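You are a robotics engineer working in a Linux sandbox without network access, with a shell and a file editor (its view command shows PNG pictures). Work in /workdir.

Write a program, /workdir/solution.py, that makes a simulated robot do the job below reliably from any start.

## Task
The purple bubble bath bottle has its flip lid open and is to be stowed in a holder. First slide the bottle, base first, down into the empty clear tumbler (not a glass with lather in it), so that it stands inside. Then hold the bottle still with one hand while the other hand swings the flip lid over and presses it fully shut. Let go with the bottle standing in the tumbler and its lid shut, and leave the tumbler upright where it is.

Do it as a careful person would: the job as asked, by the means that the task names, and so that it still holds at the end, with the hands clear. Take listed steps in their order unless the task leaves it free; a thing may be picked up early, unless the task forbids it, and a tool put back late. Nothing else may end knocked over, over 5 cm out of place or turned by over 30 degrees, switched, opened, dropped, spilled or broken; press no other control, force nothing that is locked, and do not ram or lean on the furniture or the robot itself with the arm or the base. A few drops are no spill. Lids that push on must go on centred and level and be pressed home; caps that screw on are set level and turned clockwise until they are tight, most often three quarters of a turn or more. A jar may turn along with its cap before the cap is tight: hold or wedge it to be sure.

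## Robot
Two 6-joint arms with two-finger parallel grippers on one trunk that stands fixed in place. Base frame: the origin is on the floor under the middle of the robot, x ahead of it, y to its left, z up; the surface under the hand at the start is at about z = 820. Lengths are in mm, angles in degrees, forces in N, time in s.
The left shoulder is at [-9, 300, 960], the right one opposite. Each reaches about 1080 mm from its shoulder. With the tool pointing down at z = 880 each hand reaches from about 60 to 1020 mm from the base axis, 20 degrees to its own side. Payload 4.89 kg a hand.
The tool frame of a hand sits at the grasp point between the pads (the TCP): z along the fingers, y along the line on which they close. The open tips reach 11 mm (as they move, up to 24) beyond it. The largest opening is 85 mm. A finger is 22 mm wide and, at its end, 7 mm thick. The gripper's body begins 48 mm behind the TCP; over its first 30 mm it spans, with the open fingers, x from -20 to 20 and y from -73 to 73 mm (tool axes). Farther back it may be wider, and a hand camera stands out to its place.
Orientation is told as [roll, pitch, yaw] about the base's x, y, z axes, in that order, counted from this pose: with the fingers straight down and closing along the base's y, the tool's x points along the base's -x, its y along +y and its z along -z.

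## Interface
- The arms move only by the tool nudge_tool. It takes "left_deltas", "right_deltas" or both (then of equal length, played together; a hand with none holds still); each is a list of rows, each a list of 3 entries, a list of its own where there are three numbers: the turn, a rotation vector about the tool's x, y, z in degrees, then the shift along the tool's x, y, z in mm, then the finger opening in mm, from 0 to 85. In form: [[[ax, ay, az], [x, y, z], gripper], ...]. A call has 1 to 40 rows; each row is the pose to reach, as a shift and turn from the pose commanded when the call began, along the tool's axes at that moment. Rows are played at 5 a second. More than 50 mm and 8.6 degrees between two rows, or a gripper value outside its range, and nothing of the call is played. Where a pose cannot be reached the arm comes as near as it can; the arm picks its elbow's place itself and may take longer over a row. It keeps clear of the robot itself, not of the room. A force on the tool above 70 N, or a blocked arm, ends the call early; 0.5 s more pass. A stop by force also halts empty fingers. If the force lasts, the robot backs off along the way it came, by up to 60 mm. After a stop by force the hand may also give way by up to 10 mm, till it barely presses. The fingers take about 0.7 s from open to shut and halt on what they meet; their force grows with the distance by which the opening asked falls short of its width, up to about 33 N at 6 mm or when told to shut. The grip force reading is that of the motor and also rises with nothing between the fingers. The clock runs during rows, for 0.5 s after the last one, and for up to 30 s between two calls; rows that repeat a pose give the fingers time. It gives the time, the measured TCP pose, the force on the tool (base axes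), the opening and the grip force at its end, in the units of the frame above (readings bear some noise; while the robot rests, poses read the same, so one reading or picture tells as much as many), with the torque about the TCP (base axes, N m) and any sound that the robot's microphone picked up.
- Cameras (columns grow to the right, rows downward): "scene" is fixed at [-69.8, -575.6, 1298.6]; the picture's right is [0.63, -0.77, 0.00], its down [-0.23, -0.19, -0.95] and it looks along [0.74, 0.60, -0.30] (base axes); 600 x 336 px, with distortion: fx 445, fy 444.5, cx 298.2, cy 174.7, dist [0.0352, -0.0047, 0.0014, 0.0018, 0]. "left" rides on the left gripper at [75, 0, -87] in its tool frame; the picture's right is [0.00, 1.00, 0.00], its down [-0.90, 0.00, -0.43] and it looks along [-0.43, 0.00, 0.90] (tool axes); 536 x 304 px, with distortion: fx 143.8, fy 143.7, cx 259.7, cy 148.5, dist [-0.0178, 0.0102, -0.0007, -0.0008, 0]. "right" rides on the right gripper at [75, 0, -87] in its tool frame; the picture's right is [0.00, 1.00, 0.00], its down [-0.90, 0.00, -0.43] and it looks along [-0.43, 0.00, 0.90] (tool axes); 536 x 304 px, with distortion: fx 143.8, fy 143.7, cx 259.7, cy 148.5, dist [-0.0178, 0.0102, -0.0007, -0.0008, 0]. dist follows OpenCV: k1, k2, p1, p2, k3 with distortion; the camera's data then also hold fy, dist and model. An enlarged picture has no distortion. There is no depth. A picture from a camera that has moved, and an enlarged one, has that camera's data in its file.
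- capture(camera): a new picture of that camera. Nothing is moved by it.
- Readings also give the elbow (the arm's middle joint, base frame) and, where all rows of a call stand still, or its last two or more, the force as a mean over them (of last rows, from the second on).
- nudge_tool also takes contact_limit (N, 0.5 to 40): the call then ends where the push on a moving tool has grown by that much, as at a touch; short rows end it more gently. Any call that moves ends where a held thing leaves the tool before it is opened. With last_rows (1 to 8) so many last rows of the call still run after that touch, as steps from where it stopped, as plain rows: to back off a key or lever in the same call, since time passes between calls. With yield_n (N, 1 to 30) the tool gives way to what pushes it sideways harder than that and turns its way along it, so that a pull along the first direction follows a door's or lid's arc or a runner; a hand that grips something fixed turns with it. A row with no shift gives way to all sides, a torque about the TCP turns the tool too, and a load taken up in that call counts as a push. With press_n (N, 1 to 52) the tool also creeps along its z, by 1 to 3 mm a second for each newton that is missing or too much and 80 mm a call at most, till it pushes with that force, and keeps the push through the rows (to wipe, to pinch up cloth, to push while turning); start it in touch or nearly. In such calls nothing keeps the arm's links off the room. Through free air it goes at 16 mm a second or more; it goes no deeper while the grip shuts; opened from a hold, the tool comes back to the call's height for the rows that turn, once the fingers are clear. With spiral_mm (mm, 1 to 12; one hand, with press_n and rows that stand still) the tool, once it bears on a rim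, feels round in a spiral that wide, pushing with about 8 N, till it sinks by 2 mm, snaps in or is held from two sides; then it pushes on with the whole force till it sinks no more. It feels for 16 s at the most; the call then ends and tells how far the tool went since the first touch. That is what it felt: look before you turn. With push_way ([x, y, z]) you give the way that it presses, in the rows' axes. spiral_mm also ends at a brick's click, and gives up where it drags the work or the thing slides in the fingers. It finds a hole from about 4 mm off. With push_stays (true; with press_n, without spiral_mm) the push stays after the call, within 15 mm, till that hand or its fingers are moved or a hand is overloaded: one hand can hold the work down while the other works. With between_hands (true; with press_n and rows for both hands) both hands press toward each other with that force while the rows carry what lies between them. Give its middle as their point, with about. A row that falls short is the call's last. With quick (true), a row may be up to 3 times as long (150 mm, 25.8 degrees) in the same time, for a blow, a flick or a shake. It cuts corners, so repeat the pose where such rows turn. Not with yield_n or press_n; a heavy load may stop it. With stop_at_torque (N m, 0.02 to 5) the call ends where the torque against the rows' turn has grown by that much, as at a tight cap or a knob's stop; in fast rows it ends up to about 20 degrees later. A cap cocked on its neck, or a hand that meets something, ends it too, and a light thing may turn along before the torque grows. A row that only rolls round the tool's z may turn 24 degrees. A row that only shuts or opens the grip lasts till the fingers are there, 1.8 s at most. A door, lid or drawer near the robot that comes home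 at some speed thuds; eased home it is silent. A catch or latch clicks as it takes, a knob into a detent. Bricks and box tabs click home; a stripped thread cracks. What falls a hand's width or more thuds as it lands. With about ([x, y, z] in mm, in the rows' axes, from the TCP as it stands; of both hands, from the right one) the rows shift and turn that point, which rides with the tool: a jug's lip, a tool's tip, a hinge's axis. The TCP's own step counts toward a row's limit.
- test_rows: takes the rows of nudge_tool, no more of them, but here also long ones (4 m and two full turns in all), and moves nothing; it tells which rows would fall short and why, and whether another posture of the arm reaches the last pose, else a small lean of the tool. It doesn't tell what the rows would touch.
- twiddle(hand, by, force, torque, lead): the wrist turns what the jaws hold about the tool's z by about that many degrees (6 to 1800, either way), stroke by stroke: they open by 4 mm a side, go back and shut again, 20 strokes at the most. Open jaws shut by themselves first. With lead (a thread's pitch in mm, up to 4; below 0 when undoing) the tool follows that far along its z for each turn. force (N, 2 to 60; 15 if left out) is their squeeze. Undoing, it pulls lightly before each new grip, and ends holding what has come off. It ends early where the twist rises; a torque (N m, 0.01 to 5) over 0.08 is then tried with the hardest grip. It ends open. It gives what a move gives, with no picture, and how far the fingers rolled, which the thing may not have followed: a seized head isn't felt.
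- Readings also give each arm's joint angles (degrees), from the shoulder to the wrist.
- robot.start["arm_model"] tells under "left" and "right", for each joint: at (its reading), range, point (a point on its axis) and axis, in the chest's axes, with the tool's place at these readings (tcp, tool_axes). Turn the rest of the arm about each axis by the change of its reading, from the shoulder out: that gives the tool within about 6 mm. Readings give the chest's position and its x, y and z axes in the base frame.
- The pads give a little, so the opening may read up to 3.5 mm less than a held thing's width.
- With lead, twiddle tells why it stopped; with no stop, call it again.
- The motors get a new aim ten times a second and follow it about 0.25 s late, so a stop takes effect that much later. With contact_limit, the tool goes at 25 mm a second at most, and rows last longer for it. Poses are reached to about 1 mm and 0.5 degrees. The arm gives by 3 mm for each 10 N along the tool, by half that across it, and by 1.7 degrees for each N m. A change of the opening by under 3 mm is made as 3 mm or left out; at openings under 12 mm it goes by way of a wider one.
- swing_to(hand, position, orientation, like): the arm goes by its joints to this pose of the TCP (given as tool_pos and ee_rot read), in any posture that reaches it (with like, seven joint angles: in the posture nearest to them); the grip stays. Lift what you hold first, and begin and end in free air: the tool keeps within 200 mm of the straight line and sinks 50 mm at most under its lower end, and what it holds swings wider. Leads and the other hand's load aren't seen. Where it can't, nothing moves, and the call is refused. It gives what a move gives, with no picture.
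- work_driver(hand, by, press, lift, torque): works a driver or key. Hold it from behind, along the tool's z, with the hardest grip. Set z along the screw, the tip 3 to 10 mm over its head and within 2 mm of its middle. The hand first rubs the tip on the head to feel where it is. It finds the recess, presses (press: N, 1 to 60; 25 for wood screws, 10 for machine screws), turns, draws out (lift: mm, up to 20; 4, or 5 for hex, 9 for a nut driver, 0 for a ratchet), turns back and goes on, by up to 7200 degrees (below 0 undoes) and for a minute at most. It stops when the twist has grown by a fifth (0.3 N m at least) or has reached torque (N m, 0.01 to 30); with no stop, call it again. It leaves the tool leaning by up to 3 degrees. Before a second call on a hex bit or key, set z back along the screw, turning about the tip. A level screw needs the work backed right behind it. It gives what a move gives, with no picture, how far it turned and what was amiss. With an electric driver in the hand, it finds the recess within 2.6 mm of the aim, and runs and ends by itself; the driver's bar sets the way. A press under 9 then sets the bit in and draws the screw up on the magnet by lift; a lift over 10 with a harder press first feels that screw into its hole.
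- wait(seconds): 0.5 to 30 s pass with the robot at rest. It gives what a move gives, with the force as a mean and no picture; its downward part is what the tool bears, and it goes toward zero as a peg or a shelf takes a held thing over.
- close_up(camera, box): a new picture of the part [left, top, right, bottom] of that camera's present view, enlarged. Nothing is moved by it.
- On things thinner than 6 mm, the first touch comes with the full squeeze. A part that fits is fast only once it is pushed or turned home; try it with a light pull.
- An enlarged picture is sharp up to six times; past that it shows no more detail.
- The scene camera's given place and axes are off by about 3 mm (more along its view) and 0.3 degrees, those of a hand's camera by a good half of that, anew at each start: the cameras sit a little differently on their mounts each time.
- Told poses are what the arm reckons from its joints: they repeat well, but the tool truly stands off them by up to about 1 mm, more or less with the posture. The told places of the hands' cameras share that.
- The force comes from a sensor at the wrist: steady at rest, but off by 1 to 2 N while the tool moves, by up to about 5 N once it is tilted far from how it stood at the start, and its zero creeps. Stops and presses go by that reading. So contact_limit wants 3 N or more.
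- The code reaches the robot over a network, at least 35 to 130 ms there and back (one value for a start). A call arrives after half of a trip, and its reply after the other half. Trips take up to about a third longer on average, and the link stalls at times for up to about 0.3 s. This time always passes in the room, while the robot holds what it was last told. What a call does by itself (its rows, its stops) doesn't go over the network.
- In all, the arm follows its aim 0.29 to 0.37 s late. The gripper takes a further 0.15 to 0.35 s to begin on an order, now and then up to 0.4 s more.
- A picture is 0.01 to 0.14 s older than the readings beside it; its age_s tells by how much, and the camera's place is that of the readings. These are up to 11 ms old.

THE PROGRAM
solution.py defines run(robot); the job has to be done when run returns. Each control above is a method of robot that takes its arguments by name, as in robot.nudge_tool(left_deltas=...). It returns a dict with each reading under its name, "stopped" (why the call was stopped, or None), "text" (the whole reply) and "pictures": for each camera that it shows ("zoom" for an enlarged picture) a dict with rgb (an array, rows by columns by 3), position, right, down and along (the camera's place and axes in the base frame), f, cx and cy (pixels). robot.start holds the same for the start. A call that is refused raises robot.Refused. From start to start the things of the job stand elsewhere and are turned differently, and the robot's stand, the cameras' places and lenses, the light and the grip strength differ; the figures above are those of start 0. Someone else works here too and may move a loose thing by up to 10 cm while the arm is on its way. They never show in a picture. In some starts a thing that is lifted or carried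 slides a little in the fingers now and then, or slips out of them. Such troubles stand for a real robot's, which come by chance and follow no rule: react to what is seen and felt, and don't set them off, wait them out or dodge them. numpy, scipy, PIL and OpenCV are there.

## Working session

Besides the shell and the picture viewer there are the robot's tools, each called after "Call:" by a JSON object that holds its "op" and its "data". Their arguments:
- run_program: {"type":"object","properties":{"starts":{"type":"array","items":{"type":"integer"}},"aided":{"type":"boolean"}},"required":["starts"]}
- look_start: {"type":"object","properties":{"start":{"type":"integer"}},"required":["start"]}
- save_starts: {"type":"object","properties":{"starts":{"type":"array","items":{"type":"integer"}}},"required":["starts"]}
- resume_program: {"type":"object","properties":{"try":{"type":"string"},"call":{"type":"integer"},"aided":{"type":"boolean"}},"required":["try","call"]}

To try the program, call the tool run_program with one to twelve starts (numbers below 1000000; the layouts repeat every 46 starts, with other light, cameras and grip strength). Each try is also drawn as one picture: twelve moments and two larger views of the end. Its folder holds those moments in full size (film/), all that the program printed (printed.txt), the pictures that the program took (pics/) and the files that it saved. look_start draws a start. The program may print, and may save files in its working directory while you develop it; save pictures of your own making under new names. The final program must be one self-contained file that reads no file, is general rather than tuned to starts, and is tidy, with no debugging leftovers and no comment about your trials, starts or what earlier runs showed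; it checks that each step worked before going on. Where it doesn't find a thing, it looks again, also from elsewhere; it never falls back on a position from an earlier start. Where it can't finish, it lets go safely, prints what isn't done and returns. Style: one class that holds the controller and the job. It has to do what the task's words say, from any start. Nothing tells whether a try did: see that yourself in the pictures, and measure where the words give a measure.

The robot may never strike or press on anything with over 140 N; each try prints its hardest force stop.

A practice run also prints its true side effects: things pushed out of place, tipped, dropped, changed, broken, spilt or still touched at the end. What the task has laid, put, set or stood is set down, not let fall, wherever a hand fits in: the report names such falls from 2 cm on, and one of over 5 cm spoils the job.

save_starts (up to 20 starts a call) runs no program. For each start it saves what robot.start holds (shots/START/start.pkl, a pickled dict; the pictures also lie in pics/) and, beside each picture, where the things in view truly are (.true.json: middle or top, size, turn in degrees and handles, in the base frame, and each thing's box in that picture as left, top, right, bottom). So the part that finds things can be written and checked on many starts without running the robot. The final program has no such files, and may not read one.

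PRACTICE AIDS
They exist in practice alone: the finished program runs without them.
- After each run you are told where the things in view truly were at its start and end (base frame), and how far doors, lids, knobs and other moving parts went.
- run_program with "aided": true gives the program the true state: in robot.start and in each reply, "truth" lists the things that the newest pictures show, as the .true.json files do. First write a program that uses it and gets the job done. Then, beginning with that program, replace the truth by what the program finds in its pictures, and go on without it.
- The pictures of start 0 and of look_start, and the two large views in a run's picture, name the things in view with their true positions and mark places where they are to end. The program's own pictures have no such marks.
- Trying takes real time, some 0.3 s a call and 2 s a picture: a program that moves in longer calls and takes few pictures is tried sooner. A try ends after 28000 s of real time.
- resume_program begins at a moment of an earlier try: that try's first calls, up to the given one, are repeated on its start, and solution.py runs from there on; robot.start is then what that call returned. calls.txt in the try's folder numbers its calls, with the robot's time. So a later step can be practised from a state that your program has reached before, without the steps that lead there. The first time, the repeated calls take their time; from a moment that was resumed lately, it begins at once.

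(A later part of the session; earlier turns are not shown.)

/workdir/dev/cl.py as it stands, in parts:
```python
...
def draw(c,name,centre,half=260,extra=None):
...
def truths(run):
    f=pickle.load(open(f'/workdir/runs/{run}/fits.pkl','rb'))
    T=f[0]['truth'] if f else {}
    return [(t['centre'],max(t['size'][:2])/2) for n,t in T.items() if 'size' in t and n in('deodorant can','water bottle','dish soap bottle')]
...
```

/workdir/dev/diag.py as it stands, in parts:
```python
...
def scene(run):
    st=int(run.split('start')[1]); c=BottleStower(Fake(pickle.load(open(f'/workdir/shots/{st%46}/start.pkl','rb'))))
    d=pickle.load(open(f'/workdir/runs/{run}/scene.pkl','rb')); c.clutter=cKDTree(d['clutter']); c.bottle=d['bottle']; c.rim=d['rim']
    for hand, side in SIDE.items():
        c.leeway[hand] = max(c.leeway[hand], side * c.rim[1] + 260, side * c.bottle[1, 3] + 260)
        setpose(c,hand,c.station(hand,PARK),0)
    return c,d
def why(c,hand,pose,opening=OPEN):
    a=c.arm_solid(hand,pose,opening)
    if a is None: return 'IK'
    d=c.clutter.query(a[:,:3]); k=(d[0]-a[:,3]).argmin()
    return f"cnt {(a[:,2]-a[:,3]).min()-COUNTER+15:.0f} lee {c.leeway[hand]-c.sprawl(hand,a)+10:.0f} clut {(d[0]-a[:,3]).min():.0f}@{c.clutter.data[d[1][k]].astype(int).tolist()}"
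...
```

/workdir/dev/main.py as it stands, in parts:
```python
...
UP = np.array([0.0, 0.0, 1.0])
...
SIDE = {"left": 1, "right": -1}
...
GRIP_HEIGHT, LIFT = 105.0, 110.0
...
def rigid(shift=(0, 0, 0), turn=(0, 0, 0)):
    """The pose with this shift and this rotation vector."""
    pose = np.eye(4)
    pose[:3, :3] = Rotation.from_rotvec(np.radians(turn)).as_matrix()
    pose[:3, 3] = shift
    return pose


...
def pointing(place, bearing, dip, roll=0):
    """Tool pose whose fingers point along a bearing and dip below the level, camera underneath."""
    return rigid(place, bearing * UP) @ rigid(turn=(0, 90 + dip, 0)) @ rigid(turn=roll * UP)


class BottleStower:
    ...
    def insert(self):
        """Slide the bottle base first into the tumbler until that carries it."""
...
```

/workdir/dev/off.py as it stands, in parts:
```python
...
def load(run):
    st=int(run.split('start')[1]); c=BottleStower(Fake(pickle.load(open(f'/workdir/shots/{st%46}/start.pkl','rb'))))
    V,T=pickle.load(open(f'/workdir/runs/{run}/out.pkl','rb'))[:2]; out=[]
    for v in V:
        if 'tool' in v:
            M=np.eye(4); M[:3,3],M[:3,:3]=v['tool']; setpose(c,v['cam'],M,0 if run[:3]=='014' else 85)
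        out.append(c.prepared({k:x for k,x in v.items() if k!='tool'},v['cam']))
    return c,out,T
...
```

```bash
cd /workdir && for s in 24 28 3 4 5 6 7 8 9 11; do echo == $s $(grep plan_grip runs/018_start$s/log.txt | cut -d' ' -f5-); grep -E "check_held|take_hold" runs/018_start$s/log.txt | sed -E 's/.* (check_held|take_hold) //; s/B \[[^]]*\] yaw [-0-9]* //; s/Terr/T/' | cut -c1-150 | sed -n '1,2p;4p;$p'; grep -h "heard" runs/018_start$s/log.txt | cut -c1-60,130-220; done
```

```text
== 24 left bearing 180 dip 22 cost 3.4 allow 0
tilt 0.5 err [0.0, -1.4, 0.2] 1 ttilt 0 T [-2.5, -3.2] lid 110/110 grip [3.3, -0.2, 106.8] gap 40.8
m 0.64 0.63 0.22 0.64 tilt 0.7 err [-0.3, -1.3, 1.7] 1 ttilt 0 T [-2.5, -3.2] lid 110/110 grip [3.0, -1.0, 105.9] gap 40.8
m 0.57 0.58 0.18 0.58/0.65 tilt 0.4 err [-0.2, -1.5, 0.7] 1 ttilt 1 T [-0.1, -2.8] lid 110/110 grip [3.3, -0.9, 106.5] gap 40.8
m 0.51 0.51 0.22 0.50 tilt 2.1 err [0.2, -2.5, 0.9] -1 ttilt 2 T [2.7, -2.8] lid 0/-0 grip [3.4, -1.7, 106.3] gap 40.8
     #95 right ['contact_limit'] [849.7, 186.5, 1062.4] F [-he tool changed by as much as  ['heard: click']
== 28 left bearing 180 dip 22 cost 9.1 allow 0
tilt 0.2 err [0.2, -0.5, -1.6] -1 ttilt 0 T [-3.3, -2.5] lid 110/110 grip [2.9, -0.9, 106.3] gap 40.5
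m 0.52 0.30 0.22 0.52 tilt 0.7 err [1.6, 0.7, -1.7] -3 ttilt 1 T [-3.3, -2.5] lid 110/110 grip [3.2, 0.9, 106.8] gap 40.5
m 0.54 0.54 0.18 0.54/0.78 tilt 0.4 err [-0.0, -0.3, 0.6] 0 ttilt 0 T [-1.2, -0.9] lid 110/110 grip [2.7, -0.2, 104.4] gap 40.5
m 0.45 0.45 0.19 0.45 tilt 0.8 err [-0.3, -0.1, -1.8] 0 ttilt 1 T [0.6, 0.1] lid 0/-0 grip [1.6, -0.6, 106.4] gap 40.5
     #98 right ['contact_limit'] [661.9, -92.6, 1063.8] F [0 tool changed by as much as  ['heard: click']
== 3 right bearing 180 dip 35 cost 1.8 allow 0 right bearing 180 dip 22 cost 1.3 allow 0
tilt 0.1 err [-0.4, -1.0, -1.1] 1 ttilt 0 T [-4.1, -2.9] lid 110/110 grip [3.4, 0.0, 108.0] gap 40.8
m 0.28 0.55 0.55 0.54 tilt 0.3 err [0.1, -1.1, -0.1] 1 ttilt 0 T [-4.1, -2.9] lid 110/110 grip [4.2, -0.7, 139.6] gap 41.2
m 0.52 0.51 0.16 0.52/0.73 tilt 0.5 err [-1.1, -1.2, 1.1] -1 ttilt 1 T [-1.2, -1.4] lid 110/111 grip [3.9, -0.1, 138.5] gap 41.2
m 0.43 0.44 0.20 0.44 tilt 1.7 err [-0.8, -0.9, -1.7] -1 ttilt 2 T [0.4, -1.8] lid 0/-0 grip [3.2, -0.9, 107.4] gap 40.8
     #115 left ['contact_limit'] [513.1, -127.5, 1065.9] F [ tool changed by as much as w ['heard: click']
== 4 left bearing 180 dip 22 cost 1.1 allow 0
tilt 0.1 err [-3.0, 1.7, -0.4] -0 ttilt 0 T [-3.1, -2.7] lid 110/110 grip [3.5, -0.5, 107.0] gap 40.8
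m 0.55 0.47 0.17 0.57 tilt 0.4 err [-2.1, 2.2, 0.5] -1 ttilt 0 T [-3.1, -2.7] lid 110/110 grip [3.3, 0.2, 106.5] gap 40.8
m 0.59 0.57 0.22 0.60/0.67 tilt 0.6 err [-1.0, 3.8, 0.2] 1 ttilt 1 T [-0.7, 3.1] lid 110/110 grip [2.9, -0.4, 106.3] gap 40.8
m 0.42 0.41 0.30 0.42 tilt 0.4 err [-0.7, 2.8, 1.1] 1 ttilt 0 T [-1.2, 3.7] lid 0/-0 grip [4.5, -0.2, 105.3] gap 40.8
     #95 right ['contact_limit'] [390.1, -415.5, 1063.3] F [e tool changed by as much as  ['heard: click']
== 5 right bearing 180 dip 22 cost 2.7 allow 0
tilt 0.1 err [1.2, -1.0, -1.5] 0 ttilt 1 T [-3.5, -3.6] lid 110/110 grip [5.0, 0.6, 107.4] gap 40.8
m 0.53 0.53 0.51 0.52 tilt 0.2 err [2.5, -0.8, -0.8] -2 ttilt 0 T [-3.5, -3.6] lid 110/110 grip [5.0, -0.9, 132.5] gap 41.2
m 0.56 0.48 0.25 0.53/0.61 tilt 1.9 err [-0.1, -1.2, -0.2] -0 ttilt 1 T [-7.8, -0.9] lid 110/110 grip [5.0, -1.2, 134.2] gap 41.2
m 0.48 0.43 0.23 0.47 tilt 1.7 err [-0.2, -1.7, -0.9] -1 ttilt 2 T [0.4, -1.1] lid 0/-0 grip [3.2, -0.3, 114.2] gap 40.8
     #99 left ['contact_limit'] [345.8, 282.6, 1062.8] F [0.tool changed by as much as w ['heard: click']
== 6 left bearing 180 dip 22 cost 4.7 allow 0
tilt 0.2 err [-3.7, 3.8, 0.1] 1 ttilt 1 T [-1.7, -0.7] lid 110/110 grip [4.2, -0.9, 106.8] gap 40.9
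m 0.65 0.64 0.18 0.65 tilt 0.7 err [-2.5, 4.4, 1.0] 1 ttilt 1 T [-1.7, -0.7] lid 110/110 grip [3.8, 1.1, 106.0] gap 40.9
m 0.52 0.53 0.18 0.52/0.78 tilt 0.1 err [-2.2, 4.6, 0.2] -0 ttilt 0 T [-3.0, 2.3] lid 110/110 grip [4.4, 1.3, 106.5] gap 40.9
m 0.45 0.45 0.17 0.44 tilt 0.4 err [-3.7, 4.9, -0.3] 1 ttilt 1 T [-1.5, 3.3] lid 0/-0 grip [3.7, 0.9, 106.6] gap 40.9
     #94 right ['contact_limit'] [507.7, -108.8, 1062.4] F [the tool changed by as much as  ['heard: click']
== 7 right bearing 0 dip 35 cost 4.7 allow 0
tilt 0.2 err [-0.9, 0.4, -1.1] 1 ttilt 0 T [-5.1, -3.1] lid 110/110 grip [-2.4, -0.1, 108.1] gap 40.6
m 0.55 0.44 0.17 0.56 tilt 2.3 err [0.0, -0.8, -1.1] 0 ttilt 2 T [-5.1, -3.1] lid 110/110 grip [2.1, 1.3, 107.7] gap 40.6
m 0.49 0.41 0.17 0.52/0.65 tilt 1.3 err [-1.1, -0.9, 0.7] 0 ttilt 1 T [-1.1, -1.3] lid 110/110 grip [10.0, 0.3, 105.1] gap 40.6
m 0.46 0.37 0.20 0.47 tilt 0.9 err [-0.4, -0.4, -0.9] -1 ttilt 1 T [-0.2, -1.1] lid 0/-0 grip [8.9, 0.9, 107.1] gap 40.6
     #102 left ['contact_limit'] [525.0, -160.4, 1063.6] F [e tool changed by as much as w ['heard: click']
== 8 right bearing 180 dip 22 cost 2.6 allow 0
tilt 0.2 err [0.1, -0.8, -0.7] 0 ttilt 1 T [-1.9, -2.5] lid 110/110 grip [3.5, -0.6, 106.9] gap 40.9
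m 0.60 0.60 0.21 0.61 tilt 0.5 err [-0.2, 0.2, 0.6] 1 ttilt 1 T [-1.9, -2.5] lid 110/110 grip [3.0, 0.6, 105.7] gap 40.9
m 0.48 0.49 0.18 0.49/0.72 tilt 0.2 err [0.0, -0.9, 0.3] -1 ttilt 0 T [-0.3, -2.2] lid 110/110 grip [3.0, -0.2, 106.2] gap 40.9
m 0.42 0.40 0.17 0.42 tilt 0.9 err [0.4, -0.5, -2.3] -1 ttilt 1 T [0.3, -1.2] lid 0/-0 grip [3.3, 0.3, 107.5] gap 40.9
     #94 left ['contact_limit'] [425.2, 404.2, 1062.4] F [0.tool changed by as much as w ['heard: click']
== 9 left bearing 180 dip 22 cost 6.8 allow 0
tilt 0.2 err [-1.4, 0.8, -1.0] -1 ttilt 0 T [-4.4, 0.9] lid 110/110 grip [4.8, -0.3, 107.4] gap 40.9
m 0.65 0.64 0.25 0.65 tilt 0.4 err [-1.4, 0.8, 0.0] -2 ttilt 0 T [-4.4, 0.9] lid 110/110 grip [4.4, 0.8, 107.0] gap 40.9
m 0.53 0.54 0.17 0.55/0.79 tilt 0.3 err [-0.7, 1.2, 0.6] 1 ttilt 0 T [-1.7, 1.4] lid 110/110 grip [4.9, 0.6, 106.0] gap 40.9
m 0.46 0.47 0.29 0.47 tilt 1.2 err [-0.7, 1.8, -1.1] -1 ttilt 1 T [-0.4, 2.4] lid 0/-0 grip [4.2, 0.3, 107.4] gap 40.9
     #94 right ['contact_limit'] [536.3, -279.8, 1065.2] F [he tool changed by as much as  ['heard: click']
== 11 left bearing 180 dip 35 cost 4.2 allow 0
tilt 0.1 err [-0.2, -0.3, -0.7] -1 ttilt 0 T [1.0, -2.7] lid 110/110 grip [3.5, 0.5, 107.3] gap 40.8
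m 0.68 0.55 0.20 0.69 tilt 0.1 err [-0.1, -0.6, 0.6] -2 ttilt 0 T [1.0, -2.7] lid 110/110 grip [2.9, 0.4, 106.2] gap 40.8
m 0.43 0.43 0.16 0.45/0.77 tilt 0.3 err [-0.2, 0.6, 0.4] -1 ttilt 0 T [-1.3, 0.5] lid 110/110 grip [2.1, 0.8, 106.8] gap 40.8
m 0.31 0.31 0.19 0.17 0.18 0.20 0.17 0.14 0.31 tilt 1.5 err [2.9, -0.2, 2.4] 1 ttilt 1 T [-0.7, 1.7] lid 0/-0 grip [5.9, 2.0, 103.8] gap 40.4
     #98 right ['contact_limit'] [406.1, -272.4, 1063.3] F [he tool changed by as much as  ['heard: click']
```

```bash
cd /workdir && cut -c1-200 runs/018_start3/log.txt | tail -n +15; tail -5 runs/018_start3/calls.txt | cut -c1-400; cut -c1-200 runs/018_start24/log.txt | tail -n 12
```

```text
     #82 right ['press_n', 'push_way', 'about'] [507.7, -128.5, 998.3] F [-0.4, -0.6, 16.9] gap 41.2  []
     #83 right ['press_n', 'push_way', 'about'] [507.7, -127.7, 997.2] F [0.2, -1.0, 16.1] gap 41.2  []
     #84 right ['press_n', 'push_way', 'about'] [507.3, -127.1, 996.1] F [-0.2, -1.0, 18.0] gap 41.2  []
     #85 right ['press_n', 'push_way', 'about'] [507.8, -128.1, 995.6] F [0.1, -1.3, 18.1] gap 41.2  []
#85 t145 r396 seat B [513.2, -125.8, 856.7] yaw -168 tilt 1.3 err [-0.6, -1.6, 0.4] 1 ttilt 1 Terr [0.4, -1.8] lid 110/111 grip [3.9, -1.4, 138.9] gap 41.2
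#88 t145 r400 check_held m 0.46 0.42 0.16 0.46 B [511.7, -126.7, 855.0] yaw -168 tilt 1.1 err [-0.7, -2.3, -1.3] 1 ttilt 1 Terr [0.4, -1.8] lid 110/111 grip [4.5, -2.1, 140.6] gap 41.2
#88 t145 r400 measure_lid -> 110.0 28 17 20 23 20 27 30 35 43 42 50 54 50 44 33 26
#90 t151 r409 let_go B [511.7, -126.7, 855.0] yaw -168 tilt 1.1 err [-0.7, -2.3, -1.3] 1 ttilt 1 Terr [0.4, -1.8] lid 110/111
#93 t151 r412 check_bottle m 0.46 B [512.6, -127.1, 853.4] yaw -170 tilt 1.3 err [0.8, -2.6, -3.0] -1 ttilt 1 Terr [0.4, -1.8] lid 110/111
#93 t151 r413 plan_grip right bearing 180 dip 22 cost 1.3 allow 0
#99 t161 r431 check_bottle m 0.49 B [513.2, -126.6, 854.2] yaw -169 tilt 1.3 err [1.2, -2.3, -2.1] -0 ttilt 1 Terr [0.4, -1.8] lid 110/111
#103 t164 r437 check_bottle m 0.49 B [512.1, -126.5, 855.5] yaw -169 tilt 1.0 err [0.1, -1.6, -0.8] -0 ttilt 1 Terr [0.4, -1.8] lid 110/111
#107 t167 r444 check_bottle m 0.46 B [511.0, -126.3, 854.3] yaw -169 tilt 1.1 err [-0.9, -1.6, -2.1] -0 ttilt 1 Terr [0.4, -1.8] lid 110/111
#108 t170 r449 take_hold B [511.0, -126.3, 854.3] yaw -169 tilt 1.1 err [-0.9, -0.6, -2.1] -0 ttilt 1 Terr [0.4, -1.8] lid 110/111 grip [3.7, -0.3, 108.2] gap 40.8
#112 t174 r462 check_held m 0.49 0.51 0.23 0.51 B [511.3, -126.1, 857.0] yaw -170 tilt 1.3 err [-1.6, -0.6, 0.7] -0 ttilt 1 Terr [0.4, -1.8] lid 110/111 grip [3.3, -0.5, 105.8] gap 40.8
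     #115 left ['contact_limit'] [513.1, -127.5, 1065.9] F [0.6, 0.2, 1.9] gap 0.0 stopped in row 6 (left hand): the force on the tool changed by as much as w ['heard: click']
     #116 left ['press_n', 'push_way'] [513.2, -127.4, 1065.2] F [0.2, 0.7, 14.8] gap 0.0  []
#118 t191 r502 swing_lid B [511.3, -126.1, 857.0] yaw -170 tilt 1.3 err [-0.6, -0.6, -0.3] -1 ttilt 2 Terr [0.4, -1.8] lid 0/-0 grip [3.3, -0.5, 105.8] gap 40.8
#121 t191 r505 check_held m 0.43 0.44 0.20 0.44 B [510.6, -125.9, 855.6] yaw -171 tilt 1.7 err [-0.8, -0.9, -1.7] -1 ttilt 2 Terr [0.4, -1.8] lid 0/-0 grip [3.2, -0.9, 107.4] gap 40.8
#121 t191 r505 measure_lid -> 0.0 48 30 28 27 14 21 19 19 18 16 15 13 18 11 20 18
#123 t196 r513 let_go B [510.6, -125.9, 855.6] yaw -171 tilt 1.7 err [-1.8, -0.9, -1.7] -1 ttilt 2 Terr [0.4, -1.8] lid 0/-0
#126 t196 r517 check_bottle m 0.50 B [511.2, -126.1, 856.3] yaw -171 tilt 2.0 err [-0.6, -1.2, -1.0] -1 ttilt 2 Terr [0.4, -1.8] lid 0/-0
#126 t196 r517 measure_lid -> 0.0 40 24 20 22 13 14 12 12 18 14 11 8 10 8 10 8
#126 t196 r517 attempt B [511.2, -126.1, 856.3] yaw -171 tilt 2.0 err [-0.6, -1.2, -1.0] -1 ttilt 2 Terr [0.4, -1.8] lid 0/-0
#128 t203 r527 clear_hands B [511.2, -126.1, 856.3] yaw -171 tilt 2.0 err [-0.6, -1.2, -1.0] -1 ttilt 2 Terr [0.4, -1.8] lid 0/-0
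#128 t203 r527 clear_hands B [511.2, -126.1, 856.3] yaw -171 tilt 2.0 err [-0.6, -1.2, -1.0] -1 ttilt 2 Terr [0.4, -1.8] lid 0/-0
124 196.4 s close_up
125 196.5 s close_up
126 196.6 s close_up
127 201.1 s nudge_tool
128 203.4 s nudge_tool
#92 t151 r396 check_held m 0.52 0.52 0.25 0.51 B [850.7, 199.6, 855.9] yaw 156 tilt 1.3 err [-0.7, -2.4, 1.6] -0 ttilt 1 Terr [1.7, -2.8] lid 110/110 grip [3.3, -1.9, 105.6] gap 40.8
     #95 right ['contact_limit'] [849.7, 186.5, 1062.4] F [-2.8, -1.0, 2.5] gap 0.0 stopped in row 5 (right hand): the force on the tool changed by as much as  ['heard: click']
     #96 right ['press_n', 'push_way'] [849.5, 186.5, 1061.6] F [-1.9, -2.5, 14.8] gap 0.0  []
#98 t165 r426 swing_lid B [850.7, 199.6, 855.9] yaw 156 tilt 1.3 err [0.3, -2.4, 1.6] -0 ttilt 2 Terr [2.7, -2.8] lid 0/-0 grip [3.3, -1.9, 105.6] gap 40.8
#101 t165 r430 check_held m 0.51 0.51 0.22 0.50 B [849.6, 200.3, 855.3] yaw 155 tilt 2.1 err [0.2, -2.5, 0.9] -1 ttilt 2 Terr [2.7, -2.8] lid 0/-0 grip [3.4, -1.7, 106.3] gap 40.8
#101 t165 r430 measure_lid -> 0.0 55 26 25 14 11 14 10 10 13 14 13 9 9 9 12 11
  !! #102 bubble bath bottle [852.0, 201.0, 942.0] 156.0 -> [856.0, 199.0, 942.0] 156.0 tilt 4
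#103 t171 r438 let_go B [849.6, 200.3, 855.3] yaw 155 tilt 2.1 err [-3.8, -0.5, 0.9] -1 ttilt 4 Terr [2.7, -2.8] lid 0/-0
#106 t171 r441 check_bottle m 0.55 B [850.6, 199.6, 855.2] yaw 155 tilt 4.4 err [0.4, -2.7, 0.6] -1 ttilt 4 Terr [2.7, -2.8] lid 0/-0
#106 t171 r441 measure_lid -> 0.0 54 27 22 14 14 14 10 9 12 12 18 15 15 17 16 15
#106 t171 r441 attempt B [850.6, 199.6, 855.2] yaw 155 tilt 4.4 err [0.4, -2.7, 0.6] -1 ttilt 4 Terr [2.7, -2.8] lid 0/-0
#111 t186 r463 clear_hands B [850.6, 199.6, 855.2] yaw 155 tilt 4.4 err [0.4, -2.7, 0.6] -1 ttilt 4 Terr [2.7, -2.8] lid 0/-0
```

View /workdir/runs/018_start3/film/11_203s.png

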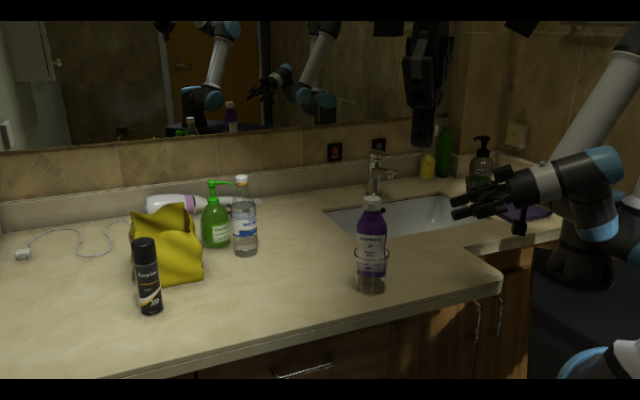

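```bash
cd /workdir && ls runs/018_start1 runs/018_start2; cut -c1-200 runs/018_start2/log.txt | sed -n 20,26p; python - <<'E'
import sys; sys.path.insert(0,'/workdir/dev')
from cl import *
import glob
ims=[]
for run in ('018_start1','018_start2'):
    c,d=scene(run); f=sorted(glob.glob(f'runs/{run}/scene1*.pkl'))[0]; d=pickle.load(open(f,'rb')); c.clutter=cKDTree(d['clutter']); c.bottle=d['bottle']; c.rim=d['rim']; c.lid_angle=0
    ims.append(draw(c,run,(700,0),half=450,extra=truths(run)))
    for hand,bearing,dip,roll in product(SIDE,(90,270),(-35,-20,0,10,22),(0,180)):
        grip = pointing(GRIP_HEIGHT * UP, bearing, dip,roll) @ rigid(-5 * UP); tool=c.bottle@grip
        if tool[2,2]>0: continue
        w=[why(c,hand,p) for p in (tool,tool@rigid(-70*UP),rigid(50*UP)@tool,rigid(110*UP)@tool)]
        if w[0]!='IK': print(run,hand,bearing,dip,roll,[x.split('@')[0] for x in w])
cv2.imwrite('view/cl.png',np.hstack(ims))
E
```

```text
runs/018_start1:
calls.txt
film
film.png
fits.pkl
log.txt
pics
printed.txt
scene.pkl
scene105.pkl
scene149.pkl
scene193.pkl
scene237.pkl
scene281.pkl
solution.py

runs/018_start2:
calls.txt
film
film.png
fits.pkl
log.txt
pics
printed.txt
scene.pkl
scene104.pkl
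scene149.pkl
scene193.pkl
scene238.pkl
scene282.pkl
solution.py
#104 t156 r425 find_tumbler m /0.68 /0.67 /0.14 /0.10 /0.10 Terr [-0.9, -1.0] lid 110/0
#104 t156 r450 find_bottle m 0.14 0.13 0.06 0.10 0.06 0.12 0.09 0.14 0.14 B [754.7, -12.8, 836.4] yaw -108 tilt 90.3 err [5.0, -1.2, -5.0] -0 ttilt 90 Terr [-0.9, -1.0] lid 110/0
#110 t197 r538 check_bottle m 0.42 0.35 B [751.6, -13.2, 842.5] yaw -108 tilt 90.4 err [2.1, -1.0, 0.9] 0 ttilt 90 Terr [-0.9, -1.0] lid 110/0
#110 t197 r538 measure_lid -> 0.0 33 22 26 24 21 19 23 23 25 16 13 13 13 11 9 10
#110 t197 r538 plan_grip
#110 t197 r538 take_hold B [751.6, -13.2, 842.5] yaw -108 tilt 90.4 err [2.1, -1.0, 0.9] 0 ttilt 90 Terr [-0.9, -1.0] lid 0/0
#110 t197 r538 attempt B [751.6, -13.2, 842.5] yaw -108 tilt 90.4 err [2.1, -1.0, 0.9] 0 ttilt 90 Terr [-0.9, -1.0] lid 0/0
018_start1 left 90 -35 0 ['cnt 18 lee 220 clut 2', 'cnt 76 lee 218 clut 0', 'cnt 68 lee 220 clut 12', 'cnt 93 lee 220 clut 19']
018_start1 left 90 -35 180 ['cnt 18 lee 220 clut 2', 'cnt 76 lee 218 clut 0', 'cnt 68 lee 220 clut 12', 'cnt 93 lee 220 clut 19']
018_start1 left 90 -20 0 ['cnt 19 lee 205 clut 6', 'cnt 85 lee 210 clut 13', 'cnt 69 lee 203 clut 6', 'cnt 93 lee 201 clut 19']
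018_start1 left 90 -20 180 ['cnt 19 lee 205 clut 6', 'cnt 85 lee 210 clut 13', 'cnt 69 lee 203 clut 6', 'cnt 93 lee 201 clut 19']
018_start1 left 90 0 0 ['cnt 20 lee 174 clut 6', 'cnt 90 lee 173 clut 9', 'cnt 70 lee 173 clut 6', 'IK']
018_start1 left 90 0 180 ['cnt 20 lee 174 clut 6', 'cnt 90 lee 173 clut 9', 'cnt 70 lee 173 clut 6', 'IK']
018_start1 left 90 10 0 ['cnt 19 lee 159 clut 4', 'IK', 'IK', 'IK']
018_start1 left 90 10 180 ['cnt 19 lee 159 clut 4', 'IK', 'IK', 'IK']
018_start1 right 90 -35 0 ['cnt 18 lee 218 clut 2', 'cnt 76 lee 219 clut 0', 'cnt 68 lee 218 clut 9', 'cnt 93 lee 218 clut 19']
018_start1 right 90 -35 180 ['cnt 18 lee 218 clut 2', 'cnt 76 lee 219 clut 0', 'cnt 68 lee 218 clut 9', 'cnt 93 lee 218 clut 19']
018_start2 left 90 -35 0 ['cnt 16 lee 215 clut -4', 'cnt 73 lee 214 clut 9', 'cnt 66 lee 215 clut 17', 'cnt 93 lee 215 clut 28']
018_start2 left 90 -20 0 ['cnt 17 lee 215 clut -5', 'cnt 82 lee 214 clut 40', 'cnt 67 lee 215 clut 16', 'cnt 93 lee 215 clut 27']
018_start2 right 90 -35 0 ['cnt 16 lee 218 clut 16', 'cnt 73 lee 217 clut 9', 'cnt 66 lee 218 clut 17', 'cnt 93 lee 215 clut 28']
018_start2 right 90 -35 180 ['cnt 16 lee 218 clut 16', 'cnt 73 lee 217 clut 9', 'cnt 66 lee 218 clut 17', 'cnt 93 lee 215 clut 28']
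018_start2 right 90 -20 0 ['cnt 17 lee 212 clut 16', 'cnt 82 lee 204 clut 40', 'cnt 67 lee 207 clut 16', 'cnt 93 lee 203 clut 27']
018_start2 right 90 -20 180 ['cnt 17 lee 212 clut 16', 'cnt 82 lee 204 clut 41', 'cnt 67 lee 207 clut 16', 'cnt 93 lee 203 clut 27']
018_start2 right 90 0 0 ['cnt 18 lee 198 clut 8', 'cnt 88 lee 191 clut 12', 'cnt 68 lee 196 clut 15', 'cnt 93 lee 194 clut 19']
018_start2 right 90 0 180 ['cnt 18 lee 198 clut 8', 'cnt 88 lee 191 clut 12', 'cnt 68 lee 196 clut 15', 'cnt 93 lee 194 clut 19']
018_start2 right 90 10 0 ['cnt 18 lee 194 clut -3', 'IK', 'cnt 68 lee 193 clut 8', 'IK']
018_start2 right 90 10 180 ['cnt 18 lee 194 clut -3', 'IK', 'cnt 68 lee 193 clut 8', 'IK']
```

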